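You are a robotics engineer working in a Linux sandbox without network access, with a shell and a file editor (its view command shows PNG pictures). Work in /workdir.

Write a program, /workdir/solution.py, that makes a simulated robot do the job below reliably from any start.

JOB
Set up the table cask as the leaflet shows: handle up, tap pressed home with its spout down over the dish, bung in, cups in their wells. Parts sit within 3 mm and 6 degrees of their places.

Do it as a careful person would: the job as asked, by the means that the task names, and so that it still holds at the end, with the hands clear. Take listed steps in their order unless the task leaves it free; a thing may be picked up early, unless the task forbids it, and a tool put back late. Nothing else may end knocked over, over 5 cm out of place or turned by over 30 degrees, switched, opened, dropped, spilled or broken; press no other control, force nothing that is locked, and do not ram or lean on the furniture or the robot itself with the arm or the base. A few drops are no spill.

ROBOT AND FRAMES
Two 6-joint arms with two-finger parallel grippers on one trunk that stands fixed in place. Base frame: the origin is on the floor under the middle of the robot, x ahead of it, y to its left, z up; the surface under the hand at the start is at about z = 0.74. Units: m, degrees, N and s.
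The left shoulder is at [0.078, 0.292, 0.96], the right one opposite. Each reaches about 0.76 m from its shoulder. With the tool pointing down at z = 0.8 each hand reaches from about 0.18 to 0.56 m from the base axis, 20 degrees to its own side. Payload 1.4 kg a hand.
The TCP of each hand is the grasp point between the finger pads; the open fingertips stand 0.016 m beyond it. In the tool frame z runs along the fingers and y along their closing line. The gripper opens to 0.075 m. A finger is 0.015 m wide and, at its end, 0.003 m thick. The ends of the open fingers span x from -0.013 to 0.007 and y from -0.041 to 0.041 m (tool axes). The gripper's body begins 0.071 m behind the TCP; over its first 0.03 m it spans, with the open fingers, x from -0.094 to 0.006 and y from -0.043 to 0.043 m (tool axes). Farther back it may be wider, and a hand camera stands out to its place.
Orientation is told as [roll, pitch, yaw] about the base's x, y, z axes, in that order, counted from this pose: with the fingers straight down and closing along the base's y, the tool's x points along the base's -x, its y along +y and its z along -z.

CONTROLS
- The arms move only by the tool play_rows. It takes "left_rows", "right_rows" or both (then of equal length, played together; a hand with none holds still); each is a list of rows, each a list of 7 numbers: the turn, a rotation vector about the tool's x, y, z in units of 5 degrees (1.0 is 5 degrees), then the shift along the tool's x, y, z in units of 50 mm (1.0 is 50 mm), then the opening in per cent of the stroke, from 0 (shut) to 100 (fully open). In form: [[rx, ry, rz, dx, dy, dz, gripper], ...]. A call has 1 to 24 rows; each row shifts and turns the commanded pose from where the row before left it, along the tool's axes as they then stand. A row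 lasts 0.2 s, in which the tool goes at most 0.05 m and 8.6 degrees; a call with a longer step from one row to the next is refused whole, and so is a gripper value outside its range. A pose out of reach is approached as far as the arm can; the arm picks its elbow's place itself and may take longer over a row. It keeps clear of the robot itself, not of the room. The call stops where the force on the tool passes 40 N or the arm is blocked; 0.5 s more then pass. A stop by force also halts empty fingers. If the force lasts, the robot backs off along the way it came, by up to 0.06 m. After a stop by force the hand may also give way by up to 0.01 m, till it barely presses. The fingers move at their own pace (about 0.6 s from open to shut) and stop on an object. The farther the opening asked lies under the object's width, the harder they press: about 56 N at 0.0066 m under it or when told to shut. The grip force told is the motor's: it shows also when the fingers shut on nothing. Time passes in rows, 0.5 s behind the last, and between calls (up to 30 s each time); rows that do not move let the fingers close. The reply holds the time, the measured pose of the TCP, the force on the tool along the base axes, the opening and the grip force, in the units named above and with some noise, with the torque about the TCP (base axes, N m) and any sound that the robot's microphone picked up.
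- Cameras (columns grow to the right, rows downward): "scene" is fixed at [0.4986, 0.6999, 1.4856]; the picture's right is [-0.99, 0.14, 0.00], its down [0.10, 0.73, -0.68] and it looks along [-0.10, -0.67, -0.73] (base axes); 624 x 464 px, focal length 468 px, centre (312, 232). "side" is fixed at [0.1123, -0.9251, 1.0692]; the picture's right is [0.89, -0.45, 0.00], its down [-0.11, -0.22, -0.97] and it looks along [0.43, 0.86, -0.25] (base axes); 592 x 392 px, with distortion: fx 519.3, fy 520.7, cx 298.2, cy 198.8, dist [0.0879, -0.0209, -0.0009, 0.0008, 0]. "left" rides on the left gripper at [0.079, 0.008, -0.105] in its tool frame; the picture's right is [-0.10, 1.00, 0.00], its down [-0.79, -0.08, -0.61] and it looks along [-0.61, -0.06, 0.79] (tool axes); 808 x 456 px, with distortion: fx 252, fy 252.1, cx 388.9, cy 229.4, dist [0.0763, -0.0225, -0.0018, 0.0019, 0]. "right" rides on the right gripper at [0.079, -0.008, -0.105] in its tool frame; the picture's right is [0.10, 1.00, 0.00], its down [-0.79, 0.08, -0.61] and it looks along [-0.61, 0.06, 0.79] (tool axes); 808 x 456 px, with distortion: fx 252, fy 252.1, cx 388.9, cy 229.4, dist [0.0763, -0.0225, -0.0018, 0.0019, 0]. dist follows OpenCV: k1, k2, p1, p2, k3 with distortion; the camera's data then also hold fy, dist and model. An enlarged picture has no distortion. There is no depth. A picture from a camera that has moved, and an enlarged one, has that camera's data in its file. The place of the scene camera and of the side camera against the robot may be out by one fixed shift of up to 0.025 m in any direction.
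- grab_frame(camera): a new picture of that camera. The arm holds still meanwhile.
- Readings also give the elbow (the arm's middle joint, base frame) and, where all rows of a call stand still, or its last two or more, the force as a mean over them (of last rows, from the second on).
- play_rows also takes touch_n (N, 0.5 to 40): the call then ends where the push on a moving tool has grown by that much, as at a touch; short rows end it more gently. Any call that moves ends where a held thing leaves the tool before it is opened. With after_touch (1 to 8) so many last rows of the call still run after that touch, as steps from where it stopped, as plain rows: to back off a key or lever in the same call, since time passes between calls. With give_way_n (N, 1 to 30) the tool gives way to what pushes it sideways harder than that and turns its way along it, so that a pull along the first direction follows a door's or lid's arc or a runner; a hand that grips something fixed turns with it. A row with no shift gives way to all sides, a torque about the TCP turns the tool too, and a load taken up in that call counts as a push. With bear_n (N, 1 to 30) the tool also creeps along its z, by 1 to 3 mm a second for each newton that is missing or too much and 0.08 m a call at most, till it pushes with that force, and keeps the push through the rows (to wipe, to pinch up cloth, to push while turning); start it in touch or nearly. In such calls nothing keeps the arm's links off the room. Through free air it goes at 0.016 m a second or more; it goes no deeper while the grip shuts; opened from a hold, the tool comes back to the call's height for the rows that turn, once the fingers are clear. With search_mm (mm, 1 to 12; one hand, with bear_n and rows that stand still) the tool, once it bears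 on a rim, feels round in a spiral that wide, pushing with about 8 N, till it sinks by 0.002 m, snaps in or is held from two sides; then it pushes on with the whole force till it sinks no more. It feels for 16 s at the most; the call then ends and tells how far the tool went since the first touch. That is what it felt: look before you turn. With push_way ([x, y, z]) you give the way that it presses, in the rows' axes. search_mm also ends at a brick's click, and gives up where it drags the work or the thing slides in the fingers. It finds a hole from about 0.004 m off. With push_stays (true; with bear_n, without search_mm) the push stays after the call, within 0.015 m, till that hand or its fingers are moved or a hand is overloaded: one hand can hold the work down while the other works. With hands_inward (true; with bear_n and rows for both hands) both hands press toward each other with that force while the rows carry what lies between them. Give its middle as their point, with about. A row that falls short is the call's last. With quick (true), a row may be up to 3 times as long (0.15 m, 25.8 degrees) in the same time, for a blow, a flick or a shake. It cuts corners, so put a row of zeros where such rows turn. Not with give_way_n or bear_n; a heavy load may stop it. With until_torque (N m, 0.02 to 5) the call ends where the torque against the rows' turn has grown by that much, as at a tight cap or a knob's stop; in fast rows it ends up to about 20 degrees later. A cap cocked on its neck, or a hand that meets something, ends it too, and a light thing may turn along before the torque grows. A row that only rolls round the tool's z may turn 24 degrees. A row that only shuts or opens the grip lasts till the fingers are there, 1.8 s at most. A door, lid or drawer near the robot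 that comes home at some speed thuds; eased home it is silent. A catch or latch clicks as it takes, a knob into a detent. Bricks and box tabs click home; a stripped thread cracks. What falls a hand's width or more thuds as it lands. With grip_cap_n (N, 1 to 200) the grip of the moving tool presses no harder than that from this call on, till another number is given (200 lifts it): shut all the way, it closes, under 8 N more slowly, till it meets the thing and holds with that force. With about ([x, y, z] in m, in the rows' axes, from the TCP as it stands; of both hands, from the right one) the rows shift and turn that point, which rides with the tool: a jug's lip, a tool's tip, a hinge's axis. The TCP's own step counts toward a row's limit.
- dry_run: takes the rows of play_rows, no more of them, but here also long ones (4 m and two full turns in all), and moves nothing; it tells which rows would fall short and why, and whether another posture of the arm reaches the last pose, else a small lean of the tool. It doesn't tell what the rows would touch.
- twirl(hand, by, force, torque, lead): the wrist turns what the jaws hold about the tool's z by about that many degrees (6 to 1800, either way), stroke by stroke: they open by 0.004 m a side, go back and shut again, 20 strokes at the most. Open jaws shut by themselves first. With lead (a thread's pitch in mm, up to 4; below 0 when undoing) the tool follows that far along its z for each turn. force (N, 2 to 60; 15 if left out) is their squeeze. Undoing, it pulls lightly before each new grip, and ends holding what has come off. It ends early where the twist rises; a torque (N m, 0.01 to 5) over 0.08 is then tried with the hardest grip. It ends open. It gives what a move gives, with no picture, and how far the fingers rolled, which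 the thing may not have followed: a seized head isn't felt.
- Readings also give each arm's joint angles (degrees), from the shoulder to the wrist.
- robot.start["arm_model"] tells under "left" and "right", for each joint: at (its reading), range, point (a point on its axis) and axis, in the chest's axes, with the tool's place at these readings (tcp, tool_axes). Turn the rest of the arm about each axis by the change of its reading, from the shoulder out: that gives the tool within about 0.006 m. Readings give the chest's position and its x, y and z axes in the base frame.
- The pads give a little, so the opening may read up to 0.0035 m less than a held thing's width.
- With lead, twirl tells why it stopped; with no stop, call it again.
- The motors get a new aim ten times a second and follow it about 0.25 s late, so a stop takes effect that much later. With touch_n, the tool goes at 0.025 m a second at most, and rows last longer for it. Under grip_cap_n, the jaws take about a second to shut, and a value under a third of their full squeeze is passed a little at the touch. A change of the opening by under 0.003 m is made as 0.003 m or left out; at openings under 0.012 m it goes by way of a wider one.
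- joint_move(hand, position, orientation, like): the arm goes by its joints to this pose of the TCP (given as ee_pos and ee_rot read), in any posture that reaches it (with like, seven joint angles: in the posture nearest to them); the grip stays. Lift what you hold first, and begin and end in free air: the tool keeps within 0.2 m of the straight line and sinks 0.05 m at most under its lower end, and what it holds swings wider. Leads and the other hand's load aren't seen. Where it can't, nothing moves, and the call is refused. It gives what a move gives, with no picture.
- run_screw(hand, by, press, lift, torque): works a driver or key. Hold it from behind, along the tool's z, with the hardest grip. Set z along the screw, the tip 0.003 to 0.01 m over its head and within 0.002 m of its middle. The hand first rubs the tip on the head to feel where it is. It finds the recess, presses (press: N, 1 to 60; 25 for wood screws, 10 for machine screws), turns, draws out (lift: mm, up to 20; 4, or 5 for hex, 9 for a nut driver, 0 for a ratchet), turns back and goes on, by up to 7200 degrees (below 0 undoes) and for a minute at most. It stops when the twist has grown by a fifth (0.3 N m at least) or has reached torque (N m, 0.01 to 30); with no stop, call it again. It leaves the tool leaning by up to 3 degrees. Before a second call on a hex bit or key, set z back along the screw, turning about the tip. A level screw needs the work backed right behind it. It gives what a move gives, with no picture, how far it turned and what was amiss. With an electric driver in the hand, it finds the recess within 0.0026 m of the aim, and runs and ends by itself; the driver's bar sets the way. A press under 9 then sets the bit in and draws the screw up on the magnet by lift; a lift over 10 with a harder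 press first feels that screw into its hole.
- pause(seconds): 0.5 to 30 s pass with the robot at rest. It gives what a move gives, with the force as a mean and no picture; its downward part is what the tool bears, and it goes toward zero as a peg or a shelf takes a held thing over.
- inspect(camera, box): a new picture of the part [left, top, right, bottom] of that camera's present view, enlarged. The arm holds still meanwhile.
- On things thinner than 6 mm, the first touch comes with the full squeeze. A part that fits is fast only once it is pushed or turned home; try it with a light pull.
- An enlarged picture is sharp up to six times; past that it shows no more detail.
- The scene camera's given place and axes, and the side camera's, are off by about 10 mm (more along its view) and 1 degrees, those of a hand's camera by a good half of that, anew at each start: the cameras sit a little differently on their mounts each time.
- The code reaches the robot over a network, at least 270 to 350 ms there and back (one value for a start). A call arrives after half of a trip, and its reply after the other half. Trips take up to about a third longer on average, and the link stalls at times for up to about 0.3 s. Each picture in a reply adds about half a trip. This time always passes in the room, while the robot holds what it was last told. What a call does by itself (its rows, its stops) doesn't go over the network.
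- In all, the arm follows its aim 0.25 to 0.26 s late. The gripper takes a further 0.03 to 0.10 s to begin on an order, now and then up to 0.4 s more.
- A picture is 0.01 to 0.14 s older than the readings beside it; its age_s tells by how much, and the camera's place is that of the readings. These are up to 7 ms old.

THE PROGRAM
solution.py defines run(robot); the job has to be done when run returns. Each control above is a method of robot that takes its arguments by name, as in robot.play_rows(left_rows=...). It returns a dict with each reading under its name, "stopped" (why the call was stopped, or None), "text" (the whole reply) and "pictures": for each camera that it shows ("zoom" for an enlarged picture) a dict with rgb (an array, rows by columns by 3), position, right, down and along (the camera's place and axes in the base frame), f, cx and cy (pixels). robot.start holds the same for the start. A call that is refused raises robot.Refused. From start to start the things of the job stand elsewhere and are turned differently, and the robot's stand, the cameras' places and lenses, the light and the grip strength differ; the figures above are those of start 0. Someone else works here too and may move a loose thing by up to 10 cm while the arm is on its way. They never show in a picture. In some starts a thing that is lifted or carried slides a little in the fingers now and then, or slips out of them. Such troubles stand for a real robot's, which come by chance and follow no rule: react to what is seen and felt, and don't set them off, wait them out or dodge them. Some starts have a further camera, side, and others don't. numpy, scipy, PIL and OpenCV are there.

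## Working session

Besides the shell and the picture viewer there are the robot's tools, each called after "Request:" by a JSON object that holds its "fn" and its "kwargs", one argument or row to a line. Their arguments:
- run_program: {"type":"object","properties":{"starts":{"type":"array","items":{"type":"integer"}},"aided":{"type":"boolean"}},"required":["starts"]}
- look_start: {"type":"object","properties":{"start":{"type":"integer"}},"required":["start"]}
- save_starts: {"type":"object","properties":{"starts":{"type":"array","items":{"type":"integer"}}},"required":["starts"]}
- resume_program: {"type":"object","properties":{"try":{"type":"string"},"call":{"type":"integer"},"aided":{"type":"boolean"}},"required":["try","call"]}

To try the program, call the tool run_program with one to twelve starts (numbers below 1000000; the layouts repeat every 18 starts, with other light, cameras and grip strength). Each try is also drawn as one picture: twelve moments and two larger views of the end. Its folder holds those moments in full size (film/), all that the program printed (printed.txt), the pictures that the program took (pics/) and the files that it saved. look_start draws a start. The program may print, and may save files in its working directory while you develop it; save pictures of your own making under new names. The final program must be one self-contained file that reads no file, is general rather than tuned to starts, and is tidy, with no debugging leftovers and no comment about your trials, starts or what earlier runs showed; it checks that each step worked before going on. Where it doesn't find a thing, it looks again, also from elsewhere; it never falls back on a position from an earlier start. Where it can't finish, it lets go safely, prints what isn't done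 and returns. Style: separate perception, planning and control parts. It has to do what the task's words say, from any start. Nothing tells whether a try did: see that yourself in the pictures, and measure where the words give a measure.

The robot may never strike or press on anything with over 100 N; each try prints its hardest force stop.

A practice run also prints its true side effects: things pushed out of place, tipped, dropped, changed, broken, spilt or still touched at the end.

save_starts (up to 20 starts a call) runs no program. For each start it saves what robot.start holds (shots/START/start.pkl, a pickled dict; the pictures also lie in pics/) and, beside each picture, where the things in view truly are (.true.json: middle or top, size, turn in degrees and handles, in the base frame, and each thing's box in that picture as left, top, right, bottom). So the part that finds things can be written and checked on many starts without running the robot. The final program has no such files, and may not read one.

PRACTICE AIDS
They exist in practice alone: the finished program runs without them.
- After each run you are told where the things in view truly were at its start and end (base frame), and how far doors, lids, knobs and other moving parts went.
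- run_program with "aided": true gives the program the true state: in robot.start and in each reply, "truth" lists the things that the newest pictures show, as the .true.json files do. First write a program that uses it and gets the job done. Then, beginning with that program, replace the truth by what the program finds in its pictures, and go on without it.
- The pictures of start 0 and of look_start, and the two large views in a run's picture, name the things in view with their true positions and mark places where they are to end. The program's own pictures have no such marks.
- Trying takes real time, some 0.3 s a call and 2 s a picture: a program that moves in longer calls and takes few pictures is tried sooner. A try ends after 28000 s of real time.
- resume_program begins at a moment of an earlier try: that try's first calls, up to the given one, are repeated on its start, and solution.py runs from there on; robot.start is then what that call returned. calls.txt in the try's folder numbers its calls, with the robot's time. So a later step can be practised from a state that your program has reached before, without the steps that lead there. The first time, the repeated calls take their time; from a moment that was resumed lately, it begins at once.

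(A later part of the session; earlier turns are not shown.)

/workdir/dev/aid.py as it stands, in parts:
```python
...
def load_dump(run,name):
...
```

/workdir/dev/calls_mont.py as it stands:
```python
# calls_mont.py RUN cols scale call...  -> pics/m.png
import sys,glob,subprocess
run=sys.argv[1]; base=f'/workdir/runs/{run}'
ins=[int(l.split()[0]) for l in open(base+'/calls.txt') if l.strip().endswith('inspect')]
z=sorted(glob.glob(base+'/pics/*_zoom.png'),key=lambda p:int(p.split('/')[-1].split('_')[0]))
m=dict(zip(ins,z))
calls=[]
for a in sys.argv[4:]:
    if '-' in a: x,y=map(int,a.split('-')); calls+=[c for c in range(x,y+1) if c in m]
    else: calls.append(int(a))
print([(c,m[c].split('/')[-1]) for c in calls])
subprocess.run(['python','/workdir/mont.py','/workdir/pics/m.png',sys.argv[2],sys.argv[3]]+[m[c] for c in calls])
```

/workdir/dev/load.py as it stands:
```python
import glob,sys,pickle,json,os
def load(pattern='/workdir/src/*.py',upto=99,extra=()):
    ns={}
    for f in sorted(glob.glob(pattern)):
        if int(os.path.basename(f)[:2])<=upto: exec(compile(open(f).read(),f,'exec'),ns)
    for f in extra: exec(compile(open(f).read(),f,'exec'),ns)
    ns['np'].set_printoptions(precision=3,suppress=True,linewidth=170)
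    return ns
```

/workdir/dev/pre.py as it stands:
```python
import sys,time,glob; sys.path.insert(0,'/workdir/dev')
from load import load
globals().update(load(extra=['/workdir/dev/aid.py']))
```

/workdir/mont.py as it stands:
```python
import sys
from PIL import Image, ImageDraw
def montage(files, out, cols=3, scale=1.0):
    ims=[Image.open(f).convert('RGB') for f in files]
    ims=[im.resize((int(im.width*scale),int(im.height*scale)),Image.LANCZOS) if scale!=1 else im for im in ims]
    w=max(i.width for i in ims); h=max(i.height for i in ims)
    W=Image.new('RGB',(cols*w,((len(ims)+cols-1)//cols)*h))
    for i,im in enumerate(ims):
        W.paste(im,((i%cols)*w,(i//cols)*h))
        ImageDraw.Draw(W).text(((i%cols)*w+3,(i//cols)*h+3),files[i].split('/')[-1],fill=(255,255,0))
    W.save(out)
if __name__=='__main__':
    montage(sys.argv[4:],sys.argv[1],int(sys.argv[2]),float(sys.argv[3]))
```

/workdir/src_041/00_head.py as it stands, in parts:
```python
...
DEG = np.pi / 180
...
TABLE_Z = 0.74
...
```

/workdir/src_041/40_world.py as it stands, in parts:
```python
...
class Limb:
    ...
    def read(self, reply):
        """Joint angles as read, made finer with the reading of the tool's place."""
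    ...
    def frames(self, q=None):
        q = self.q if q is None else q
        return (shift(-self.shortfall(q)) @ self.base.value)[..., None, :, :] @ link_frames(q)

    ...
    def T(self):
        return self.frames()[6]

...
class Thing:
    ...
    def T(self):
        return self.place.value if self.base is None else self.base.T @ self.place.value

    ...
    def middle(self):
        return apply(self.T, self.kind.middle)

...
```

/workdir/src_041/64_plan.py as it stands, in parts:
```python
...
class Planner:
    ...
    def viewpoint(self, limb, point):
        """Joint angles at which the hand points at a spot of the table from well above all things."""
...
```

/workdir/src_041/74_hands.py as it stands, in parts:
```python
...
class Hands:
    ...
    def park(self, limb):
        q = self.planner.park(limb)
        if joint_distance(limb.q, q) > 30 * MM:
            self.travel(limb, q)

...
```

```bash
cd /workdir; cat src/60_space.py; python dev/calls_mont.py 042_start103 3 0.7 462-464 478-481 492 503 
```

```text
# ======================================================================================
# Planning: free space and routes through it
# ======================================================================================

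FAR = 35 * MM
ARM_ROOM = 4 * MM
TRAVEL_ROOM = 30 * MM
TABLE_GRAZE = 2 * MM
BATCH = 600


def solid_gap(solids, poses, points, radii=0):
    """Least distance, up to FAR, of some solids from points or balls given in each of the poses."""
    gaps = np.full(len(poses), FAR)
    radii = np.broadcast_to(radii, len(points))
    middle = points.mean(0)
    centres = poses[:, :3, :3] @ middle + poses[:, :3, 3]
    reach = (norm(points - middle) + radii).max() + FAR
    for solid in solids:
        within = np.flatnonzero(solid.box_distance(centres) < reach)
        for first in range(0, len(within), BATCH):
            near = within[first:first + BATCH]
            moved = apply(poses[near].astype(np.float32), points.astype(np.float32))
            distance = solid.box_distance(moved) - radii
            close = distance < np.minimum(gaps[near], FAR)[:, None]
            distance[close] = solid.distance(moved[close]) - np.broadcast_to(radii, close.shape)[close]
            gaps[near] = np.minimum(gaps[near], distance.min(1))
    return gaps


def hand_gap(gap, tools, openings):
    """Least distance of the fingers and the hand's body from what the function gap measures."""
    jaw = np.multiply.outer(openings, Y / 2)
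    body = ARM_BALLS[6]
    return np.min([gap(tools, body[:, :3], body[:, 3] + ARM_ROOM)]
                  + [gap(tools @ shift(side * jaw), points) for side, points in FINGER_POINTS.items()], 0)


def body_gap(solids, T):
    """The function that measures distances from some solids at the pose T."""
    return lambda poses, *balls: solid_gap(solids, inverse(T) @ poses, *balls)


@functools.cache
def finger_solids(*openings):
    """Solids that cover the fingers at all of these openings, given in millimetres."""
    return [Solid([np.split(finger_mesh(opening * MM, part).triangles, 2)[side] for opening in openings])
            for part in (FINGER[1:4], FINGER[3:]) for side in (0, 1)]


class Space:
    """What one arm may run into: the table, the things, the trunk, itself and the other arm.

    other_q and jaws, if given, stand for the other arm's joint angles and for its openings.
    """

    def __init__(self, world, limb, without=(), other_q=None, jaws=None):
        self.limb = limb
        other = world.other(limb)
        frames = other.frames(other_q)
        jaws = np.round(np.array(jaws or [other.opening]) / MM)
        self.gaps = [body_gap(finger_solids(*jaws), frames[6]), body_gap(TRUNK.solids, np.eye(4))]
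        self.gaps += [body_gap(thing.kind.solids, thing.T) for thing in world.known()
                      if not any(map(thing.goes_with, (limb, *without)))]
        self.other = ball_centres(frames)

    def solid_gap(self, poses, points, radii=0):
        return np.min([gap(poses, points, radii) for gap in self.gaps], 0)

    def gap(self, poses, points, radii=0):
        heights = poses[:, 2, :3] @ points.T + poses[:, 2, 3:] - radii
        gaps = np.minimum(heights.min(1) - TABLE_Z + TABLE_GRAZE, self.solid_gap(poses, points, radii))
        reach = (norm(points) + radii).max() + BALL_RADII + FAR
        near = norm(poses[:, None, :3, 3] - self.other) < reach
        for j in np.flatnonzero(near.any(0)):
            k = near[:, j]
            centres = np.einsum('nij,ni->nj', poses[k, :3, :3], self.other[j] - poses[k, :3, 3])
            apart = cdist(centres, points) - radii - BALL_RADII[j] - ARM_ROOM
            gaps[k] = np.minimum(gaps[k], apart.min(1))
        return gaps

    def clearance(self, q, openings, load=None):
        """Least distance of the arm from anything, for a stack of joint angles.

        load are the points, in the tool's frame, of what the hand carries.
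        """
        if len(q) > BATCH:
            halves = zip(np.array_split(q, 2), np.array_split(np.broadcast_to(openings, len(q)), 2))
            return np.concatenate([self.clearance(*half, load) for half in halves])
        frames = self.limb.frames(q)
        gaps = [hand_gap(self.gap, frames[:, 6], openings)]
        for link in (2, 3, 4):
            balls = ARM_BALLS[link]
            gaps.append(self.gap(frames[:, link], balls[:, :3], balls[:, 3] + ARM_ROOM))
        centres = ball_centres(frames)
        hand, upper = BALL_LINKS == 6, BALL_LINKS < 3
        apart = norm(centres[:, hand, None] - centres[:, None, upper])
        gaps.append(4 * (apart - BALL_RADII[hand, None] - BALL_RADII[upper]).min((1, 2)))
        if load is not None:
            gaps.append(self.gap(frames[:, 6], load))
        return np.min(gaps, 0)


def within_reach(limb, q, thing, distance):
    """For a stack of joint angles, whether the hand could meet a thing shifted level by up to distance."""
    frames = limb.frames(q)
    centres = np.concatenate([ball_centres(frames), frames[:, 6:, :3, 3]], 1)
    radii = np.r_[BALL_RADII, FINGERTIP] + 6 * MM
    low = centres[..., 2] - radii < apply(thing.T, thing.kind.points)[:, 2].max()
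    return (low & (norm((centres - thing.middle)[..., :2]) - radii < thing.kind.radius + distance)).any(1)


JOINT_REACH = np.array([0.5, 0.5, 0.4, 0.25, 0.2, 0.14])


def joint_distance(a, b):
    """About how far the hand's farthest point goes between two sets of joint angles."""
    return norm((a - b) * JOINT_REACH)


def route(space, start, goal, opening, load, rng, steady=False):
    """Joint angles that lead from start to goal well clear of everything, or None.

    With steady, the hand keeps its load from tilting more than the ends of the way call for.
    """
    ends = np.array([start, goal])
    end_gaps = space.clearance(ends, opening, load)
    ups = unit(np.linspace(*space.limb.frames(ends)[:, 6, 2, :3], 9))

    def free(q):
        near_ends = (end_gaps - 2 * MM + 0.12 * joint_distance(q[:, None], ends)).min(1)
        tilts = angle_between(space.limb.frames(q)[:, None, 6, 2, :3], ups).min(1)
        return (space.clearance(q, opening, load) > np.minimum(near_ends, room)) & (steady * tilts < sway * DEG)

    def open_between(a, b):
        return free(np.linspace(a, b, 3 + int(joint_distance(a, b) / (14 * MM)))[1:-1]).all()

    for count, noise, room, sway in ((60, 0.5, TRAVEL_ROOM, 9), (150, 1, 20 * MM, 11), (400, 1.5, 12 * MM, 16),
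                                     (400, 1.5, 12 * MM, 30), (400, 2, 9 * MM, 60)):
        share = np.clip(rng.uniform(-0.5, 1.5, (count, 1)), 0, 1)
        size = rng.uniform(0.1, 1, (count, 1))
        q = start + share * (goal - start) + size * noise * rng.normal(size=(count, 6)) * 15 * DEG
        tools = space.limb.frames(q)[:, 6]
        inward = unit(space.limb.root[:3, 3] - tools[:, :3, 3]) * [1, 1, 0]
        tools[:, :3, 3] += size * (0.2 * Z + inward * rng.uniform(0, 0.15, (count, 1)))
        if steady:
            R = tools[:, :3, :3]
            R[:] = swing(np.einsum('nij,nj->ni', R, ups[0] + share * (ups[-1] - ups[0])), Z) @ R
        q = space.limb.solve(tools)
        q = q[space.limb.margin(q) > 0]
        nodes = np.r_[ends, q[free(q)]]
        lengths = joint_distance(nodes[:, None], nodes) + 0.03
        lengths *= 1 + noise * lengths
        checked = set()
        while len(checked) < 2 * count:
            before = dijkstra(lengths, indices=1, return_predecessors=True)[1]
            if before[0] < 0:
                break
            chain = [0]
            while chain[-1] != 1:
                chain.append(before[chain[-1]])
            for a, b in zip(chain, chain[1:]):
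                if (a, b) not in checked:
                    checked.add((a, b))
                    if not open_between(nodes[a], nodes[b]):
                        lengths[a, b] = lengths[b, a] = np.inf
                        break
            else:
                return nodes[chain]
    return None
[(464, '511_zoom.png'), (481, '529_zoom.png'), (492, '541_zoom.png'), (503, '552_zoom.png')]
```

```bash
cd /workdir; cat src/74_hands.py
```

```text
# ======================================================================================
# Control: taking, carrying, seating and leaving things
# ======================================================================================

FEELING_GRIP = 6
GRIP_FORCES = {CUP: 30, DISH: 30}
TOW_GRIPS = {PLINTH: 200, RACK: 12}
TOW_LEAD = np.array([2.5, 2, 2, 4, 6, 6]) * DEG
STAND_OFF = 9 * MM
ASTRAY = 0.1


class Hands:
    def __init__(self, robot, world, eyes, planner):
        self.world, self.eyes, self.planner = world, eyes, planner
        self.arms = {limb: Arm(robot, world, limb) for limb in world.limbs}

    def way(self, limb, q):
        """A close-set path through free air to the true joint angles q."""
        load = [apply(inverse(limb.T) @ thing.T, thing.kind.points) for thing in self.world.riders(limb)]
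        nodes = route(Space(self.world, limb), limb.q, q, limb.opening, np.concatenate(load) if load else None,
                      self.planner.rng, steady=limb.held is self.world.one(CASK))
        if nodes is None:
            raise Trouble('no way there')
        return np.concatenate([nodes[:1]] + [np.linspace(a, b, 2 + int(joint_distance(a, b) / (15 * MM)))[1:]
                                             for a, b in zip(nodes, nodes[1:])])

    def travel(self, limb, q):
        self.arms[limb].go(self.way(limb, q))

    def draw_near(self, limb, q, thing):
        """Travels to q by a loose thing, with a look before the hand comes low and near enough to knock it."""
        path = self.way(limb, q)
        near = within_reach(limb, path, thing, ASTRAY)
        self.arms[limb].go(path[:max(near.argmax(), 1)] if near.any() else path)
        if near.any():
            self.see(thing)
            self.travel(limb, q)

    def park(self, limb):
        q = self.planner.park(limb)
        if joint_distance(limb.q, q) > 30 * MM:
            self.travel(limb, q)

    def see(self, thing, **options):
        """Measures a thing. Raises Strayed if it, or a large one near it, is not at its place."""
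        for other in self.eyes.look(thing, **options):
            if other in self.eyes.look(other):
                raise Strayed(other)

    def check_cradle(self):
        """Measures the cask and the saddles, which may have given way."""
        things = [self.world.one(CASK), *self.world.all(SADDLE)]
        for thing in things:
            thing.loosen(2, 4)
        for thing in things:
            self.see(thing)

    def grasp(self, thing, move, force=200):
        """Shuts the jaws on a thing; on a light one softly at first, so that a miss doesn't send it flying."""
        limb = move.limb
        arm = self.arms[limb]

        def tool(back):
            return shift(move.take_way * back) @ thing.T @ move.grasp

        arm.jaws(move.opening)
        if thing.base is None:
            self.draw_near(limb, arm.angles_for(tool(BACK_OFF)), thing)
            thing.loosen(1, 3)
        else:
            self.travel(limb, arm.angles_for(tool(BACK_OFF)))
        self.see(thing)
        if not thing.limb and far_apart(move.start, thing.T, 20 * MM, 12 * DEG):
            raise Trouble(f'the {thing.kind.name} has moved')
        arm.exit = move.take_way
        arm.glide(tool(0.4 * BACK_OFF))
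        self.see(thing, cameras=[self.world.hand_cameras[limb]])
        arm.glide(tool(0))
        for _ in range(4):
            arm.settle(tool(0), 2 * MM)
        light = 0 < thing.kind.mass < CASK.mass and not isinstance(thing.base, Thing)
        for squeeze, play in [(FEELING_GRIP, 3.5 * MM)] * light + [(force, 1.3 * MM)]:
            arm.jaws(0, squeeze)
            arm.rest()
            if not max(0.7 * move.width - 6 * MM, 0.8 * MM) < limb.opening < move.width + play:
                raise Strayed(thing)

    def take_up(self, thing, limb, way):
        """Notes that a thing now rides in a hand, which has to leave along way."""
        thing.set_on(limb)
        thing.loosen(1.5, 3)
        self.arms[limb].gripped, self.arms[limb].exit = limb.opening, way

    def pick(self, thing, move):
        """Takes a thing from where it is, which may be the other hand."""
        limb, giver = move.limb, thing.limb
        arm = self.arms[limb]
        if not giver:
            self.park(self.world.other(limb))
        thing.widths_tried.append(move.width)
        self.grasp(thing, move, GRIP_FORCES.get(thing.kind, 200))
        if giver:
            self.arms[giver].jaws(giver.opening + 2 * JAW_ROOM + 2 * MM)
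        self.take_up(thing, limb, giver.T[:3, 2] if giver else Z)
        if tips_over(thing.kind, thing.T, move.grasp):
            arm.follow(arm.angles_for(thing.T @ TIPPING @ inverse(thing.place.value)), BRISK)
            arm.exit = None
        else:
            arm.withdraw(LIFT)
        if giver:
            self.park(giver)
        self.see(thing)

    def release(self, limb, way, base=None):
        """Opens the hand and draws it back; what it held now rests on base, or on the table."""
        arm, thing = self.arms[limb], limb.held
        if thing:
            thing.set_on(limb if base is None else base)
            thing.loosen(1, 2)
            thing.set_on(base)
        arm.exit = way
        arm.jaws(limb.opening + 2 * JAW_ROOM + 2 * MM)
        arm.withdraw(BACK_OFF)

    def check_grip(self, thing, move):
        self.see(thing, spot=move.goal[:3, 3])
        if far_apart(inverse(move.grasp), thing.place.value, 4 * MM, 7 * DEG):
            raise Trouble(f'the {thing.kind.name} has slid in the fingers')

    def put_down(self, thing, move, by_sight=True):
        """Leaves a held thing on the table, or holds it out for the other hand."""
        limb = thing.limb
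        arm = self.arms[limb]
        poses = [shift(Z * LIFT) @ move.goal]
        if tips_over(thing.kind, move.goal, move.grasp):
            poses = move.goal @ TIPPING[::-1]

        def tools(poses):
            return poses @ inverse(thing.place.value)

        self.park(self.world.other(limb))
        self.travel(limb, arm.angles_for(tools(move.goal if move.in_air else poses[0])))
        if move.in_air:
            return self.see(thing)
        if by_sight:
            self.check_grip(thing, move)
        arm.exit = Z
        arm.follow(arm.angles_for(tools(poses)), BRISK)
        arm.glide(tools(at(0, 0, -3) @ move.goal), GENTLE)
        arm.relax()
        self.release(limb, move.leave_way)
        if by_sight:
            self.see(thing)

    def tow(self, base, handle, move):
        """Slides a base over the table by the thing handle, which is the base itself or stands in it.

        A handle that the base no longer follows has come out of it, and stays in the hand.
        """
        limb = move.limb
        arm = self.arms[limb]
        self.park(self.world.other(limb))
        self.grasp(handle, move, TOW_GRIPS[base.kind])
        goal = move.goal @ inverse(handle.T) @ base.T
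        in_hand, height = inverse(limb.T) @ handle.T, limb.T[2, 3]
        lead = np.zeros(6)
        for share in (0.5, 1, 1):
            held = inverse(limb.T) @ base.T
            tool = part_way(base.T, goal, share) @ inverse(held)
            tool[2, 3] = height - 1.5 * MM
            q = arm.angles_for(tool)
            with contextlib.suppress(Blocked):
                arm.follow([q + lead], GENTLE)
            lead = np.clip(lead + 0.8 * (q - limb.q), -TOW_LEAD, TOW_LEAD)
            arm.relax()
            T = limb.T @ held
            base.put(shift(*T[:2, 3], TABLE_Z) @ spin(Z, yaw_of(T)), (3, 3, 0.5), (0.5, 0.5, 3))
            self.see(base)
            if handle is not base and far_apart(T, base.T, 13 * MM, 7 * DEG):
                handle.put(limb.T @ in_hand, 3, 8)
                arm.jaws(0)
                self.take_up(handle, limb, Z)
                arm.withdraw(LIFT)
                return self.see(handle)
            if not far_apart(base.T, goal, 5 * MM, 2.5 * DEG):
                break
        self.release(limb, move.leave_way)
        base.loosen(1, 1)
        self.see(base)

    def roll(self, cask, limb, tools):
        """Rolls the lying cask over the table with the shut hand, which goes through the poses tools."""
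        arm, stroke = self.arms[limb], inverse(cask.T) @ tools
        self.park(self.world.other(limb))
        arm.jaws(0, FEELING_GRIP)
        self.draw_near(limb, arm.angles_for(tools[0]), cask)
        self.see(cask)
        arm.exit = Z
        arm.follow(arm.angles_for(cask.T @ stroke), GENTLE)
        arm.exit = None


class Seating:
    """Puts the thing that a hand holds into its seat."""

    def __init__(self, hands, thing, seat, move):
        self.hands, self.thing, self.seat, self.move = hands, thing, seat, move
        self.limb = thing.limb
        self.arm = hands.arms[self.limb]
        self.place = inverse(seat.base.T) @ shift(-seat.up * seat.loose) @ move.goal

    def tool(self, height):
        return shift(self.seat.up * height) @ self.seat.base.T @ self.place @ inverse(self.thing.place.value)

    @property
    def tip(self):
        return apply(self.thing.place.value, self.seat.tip)

    @property
    def height(self):
        return self.seat.height(self.thing)

    def see(self):
        self.hands.see(self.thing, spot=apply(self.seat.T, self.seat.tip))

    def fumble(self, reason):
        self.thing.fumbled = True
        return Trouble(f'the {self.thing.kind.name} {reason}')

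    def approach(self):
        self.hands.travel(self.limb, self.arm.angles_for(self.tool(LIFT)))
        self.hands.check_grip(self.thing, self.move)
        if far_apart(self.move.goal, self.seat.base.T @ self.place, 20 * MM, 8 * DEG):
            raise Trouble(f'the {self.seat.base.kind.name} has moved')
        self.arm.exit = self.seat.up

    def enter(self):
        """Lines the thing up before the mouth of its seat and leads it a little way in."""
        arm, seat = self.arm, self.seat
        arm.glide(self.tool(seat.depth + STAND_OFF))
        for _ in range(6):
            if arm.line_up(self.tool(seat.depth), self.tip, -seat.up, STAND_OFF, seat.slack) > 5 * MM:
                raise self.fumble('cannot be lined up')
            self.hands.check_grip(self.thing, self.move)
            if arm.line_up(self.tool(seat.depth), self.tip, -seat.up, STAND_OFF, seat.slack, 0) < 1.3 * seat.slack:
                break
        arm.advance(self.tip, -seat.up, self.height - max(seat.depth - 4 * MM, 0))

    def look_after_push(self):
        self.thing.loosen(0.3, 1)
        self.seat.base.loosen(0.5, 0.4)
        self.see()

    def push_home(self):
        """Presses ever harder while the thing goes in. Tells whether it got far enough."""
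        seat, height = self.seat, np.inf
        self.arm.snapped = False
        for force in seat.forces:
            self.arm.press(self.tool(0), self.tip, -force * seat.up)
            self.arm.relax()
            self.look_after_push()
            before, height = height, self.height
            home = height < seat.loose / 2 + 0.6 * MM and not seat.tight
            stuck = height > seat.depth - 1.5 * MM or height > max(before - 0.4 * MM, seat.loose + 2.5 * MM)
            if home or stuck or self.arm.snapped:
                break
        return height < seat.loose + 1.8 * MM

    def feel_rim(self):
        """A thing that did not go in stands on the rim, which tells how far it is along the cameras' view."""
        seat, thing = self.seat, self.thing
        if seat.depth and 0.5 * MM < self.height - seat.rim < 3 * MM:
            thing.loosen(2, 1.5)
            guess = (seat.base.guess() @ seat.place).inverse() @ thing.guess()
            up = np.r_[guess.T[2, :3], 0, 0, 0] / (0.1 * MM)
            thing.filter.learn(guess, shift((seat.rim - self.height) * Z) @ guess.T, np.outer(up, up))
            self.see()

    def check(self):
        if self.seat.kind in (CASK, TAP):
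            self.hands.check_cradle()
        self.hands.see(self.thing)
        self.seat.lodge(self.thing)

    def run(self):
        self.hands.park(self.hands.world.other(self.limb))
        self.approach()
        for _ in range(4):
            self.enter()
            if self.push_home() or self.seat.tight and self.height < self.seat.depth - 4 * MM:
                self.hands.release(self.limb, self.move.leave_way, self.seat.base)
                return self.check()
            self.thing.fumbled = True
            self.feel_rim()
        raise self.fumble('does not go in')


class Tapping(Seating):
    """Presses the tap home while the other hand holds the cask down in its saddles and against it."""

    RAMP = np.r_[np.arange(1, 7) / 6, np.ones(10), np.arange(5, -1, -1) / 6][:, None]
    SHAKES = np.pad(SHAKING[:10], ((6, 6), (0, 0)))

    def __init__(self, hands, thing, seat, move):
        super().__init__(hands, thing, seat, move)
        self.cask, self.cradle = seat.base, seat.needs[0]
        self.helper = hands.arms[hands.world.other(self.limb)]
        self.hold = hands.planner.hold(self.helper.limb, thing)

    def push_home(self):
        """Pushes ever harder till the tap snaps in. Each push ebbs within its call, as a lasting one is stopped."""
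        arm, helper, seat = self.arm, self.helper, self.seat
        held_at = helper.limb.q
        counter = counter_force(self.cask.T, helper.limb.T)
        most = most_force(helper.limb, held_at, counter)
        arm.snapped = False
        for force in seat.forces:
            q = arm.angles_for(self.tool(max(self.height - 1 * MM, 0)), self.tip)
            try:
                arm.play(arm.aims(q, 0, -self.RAMP * force * seat.up, self.tip) + self.SHAKES, helper,
                         helper.aims(held_at, 0, self.RAMP * min(force - 2.5, most) * counter - 3 * Z, PAD))
            except Blocked:
                most *= 0.9
            self.look_after_push()
            gives_way = self.cradle.errors(self.cask)[0] > 17 * MM or self.saddle_topples()
            if arm.snapped or gives_way or force > 10 and self.height > 5 * MM:
                return arm.snapped
        return self.height < 0.6 * MM

    def saddle_topples(self):
        return any(angle_between(saddle.T[:3, 2], Z) > 11.5 * DEG for saddle in self.hands.world.all(SADDLE))

    def let_go(self):
        """Takes the helper off the cask, which it first draws back if a saddle is about to fall."""
        if self.saddle_topples():
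            self.helper.press(self.hold.goal @ self.hold.grasp, PAD, 2 * self.seat.up)
        self.helper.relax()
        self.hands.release(self.helper.limb, self.hold.leave_way)

    def run(self):
        hands = self.hands
        if self.hold is None:
            raise Stumped('no way to hold the cask')
        hands.park(self.limb)
        hands.grasp(self.cask, self.hold)
        self.cask.loosen(1, 1)
        hands.see(self.cask)
        self.approach()
        for _ in range(3):
            self.enter()
            if self.push_home():
                break
            if self.saddle_topples() or not self.cradle.holds(self.cask, 3):
                self.arm.withdraw(LIFT)
                self.let_go()
                hands.check_cradle()
                raise Trouble('the cask gives way')
        else:
            raise self.fumble('does not go in')
        hands.release(self.limb, self.move.leave_way, self.cask)
        self.let_go()
        self.check()
```

```bash
cd /workdir; python mont.py pics/m.png 3 0.7 runs/042_start103/pics/511_zoom.png runs/042_start103/pics/529_zoom.png $(ls runs/042_start103/pics/48[5-9]_*.png runs/042_start103/pics/490_*.png 2>/dev/null); ls runs/042_start103/pics/48[3-9]_* runs/042_start103/pics/490_*; sed -n 418,440p runs/042_start103/calls.txt
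```

```text
runs/042_start103/pics/483_zoom.json
runs/042_start103/pics/483_zoom.png
418 924.3 s inspect
419 924.9 s inspect
420 931.7 s play_rows
421 936.5 s play_rows
422 939.5 s play_rows
423 941.1 s play_rows
424 946.1 s play_rows
425 950.9 s play_rows
426 952.6 s play_rows
427 953.0 s inspect
428 953.5 s inspect
429 954.0 s inspect
430 957.7 s play_rows
431 958.1 s inspect
432 960.7 s play_rows
433 962.4 s play_rows
434 963.8 s pause
435 964.1 s inspect
436 964.7 s inspect
437 965.1 s inspect
438 970.7 s play_rows
439 971.8 s joint_move
440 973.6 s pausels: cannot access 'runs/042_start103/pics/490_*': No such file or directory
```

```bash
cd /workdir; ls runs/042_start103/pics/ | sed 's/_.*//' | uniq | sed -n 478,500p | tr '\n' ' '; python mont.py pics/m.png 3 0.7 runs/042_start103/pics/511_zoom.png runs/042_start103/pics/529_zoom.png runs/042_start103/pics/541_zoom.png runs/042_start103/pics/552_zoom.png runs/042_start103/pics/48[0-3]_zoom.png; cat > /tmp/a.py <<'E'
exec(open('/workdir/dev/pre.py').read())
w,d=load_dump('042_start103','w0439t')
P=Planner(w)
for l in w.limbs:
    print(l.name,l.T[:3,3].round(3),(l.q/DEG).round(0),'park',l.frames(P.park(l))[6][:3,3].round(3))
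print([(t.kind.name,t.middle.round(3),t.known) for t in w.things])
for spot in [(0.174,0.405),(0.2,0.5),(0.18,0.0),(0.17,-0.6)]:
    for l in w.limbs:
        q=P.viewpoint(l,np.r_[spot,TABLE_Z]); print(spot,l.name,None if q is None else l.frames(q)[6][:3,3].round(2))
E
OMP_NUM_THREADS=1 python /tmp/a.py
```

```text
649 650 651 652 653 654 655 656 660 661 662 663 669 670 671 672 673 674 681 682 683 684 690 left [0.32  0.545 1.018] [ 38.  -5. 107.  44. -15.  -3.] park [0.126 0.502 1.054]
right [ 0.565 -0.022  0.929] [ 13.  60.  52.  54. -52. 109.] park [ 0.118 -0.498  1.052]
[('plinth', array([0.493, 0.004, 0.752]), True), ('leaflet', array([ 0.777, -0.015,  0.873]), True), ('cask', array([ 0.521, -0.002,  0.883]), True), ('saddle rack', array([0.58 , 0.225, 0.748]), True), ('tap block', array([0.453, 0.226, 0.75 ]), True), ('saddle', array([ 0.568, -0.014,  0.796]), True), ('saddle', array([0.486, 0.006, 0.796]), True), ('cup', array([ 0.449, -0.364,  0.763]), True), ('cup', array([ 0.355, -0.353,  0.763]), True), ('cup', array([ 0.311, -0.136,  0.763]), True), ('cup', array([ 0.513, -0.388,  0.763]), True), ('dish', array([0.422, 0.023, 0.764]), True), ('tap', array([0.333, 0.564, 1.003]), True), ('bung', array([0.303, 0.18 , 0.754]), True)]
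(0.174, 0.405) left None
(0.174, 0.405) right None
(0.2, 0.5) left None
(0.2, 0.5) right None
(0.18, 0.0) left None
(0.18, 0.0) right None
(0.17, -0.6) left None
(0.17, -0.6) right None
```

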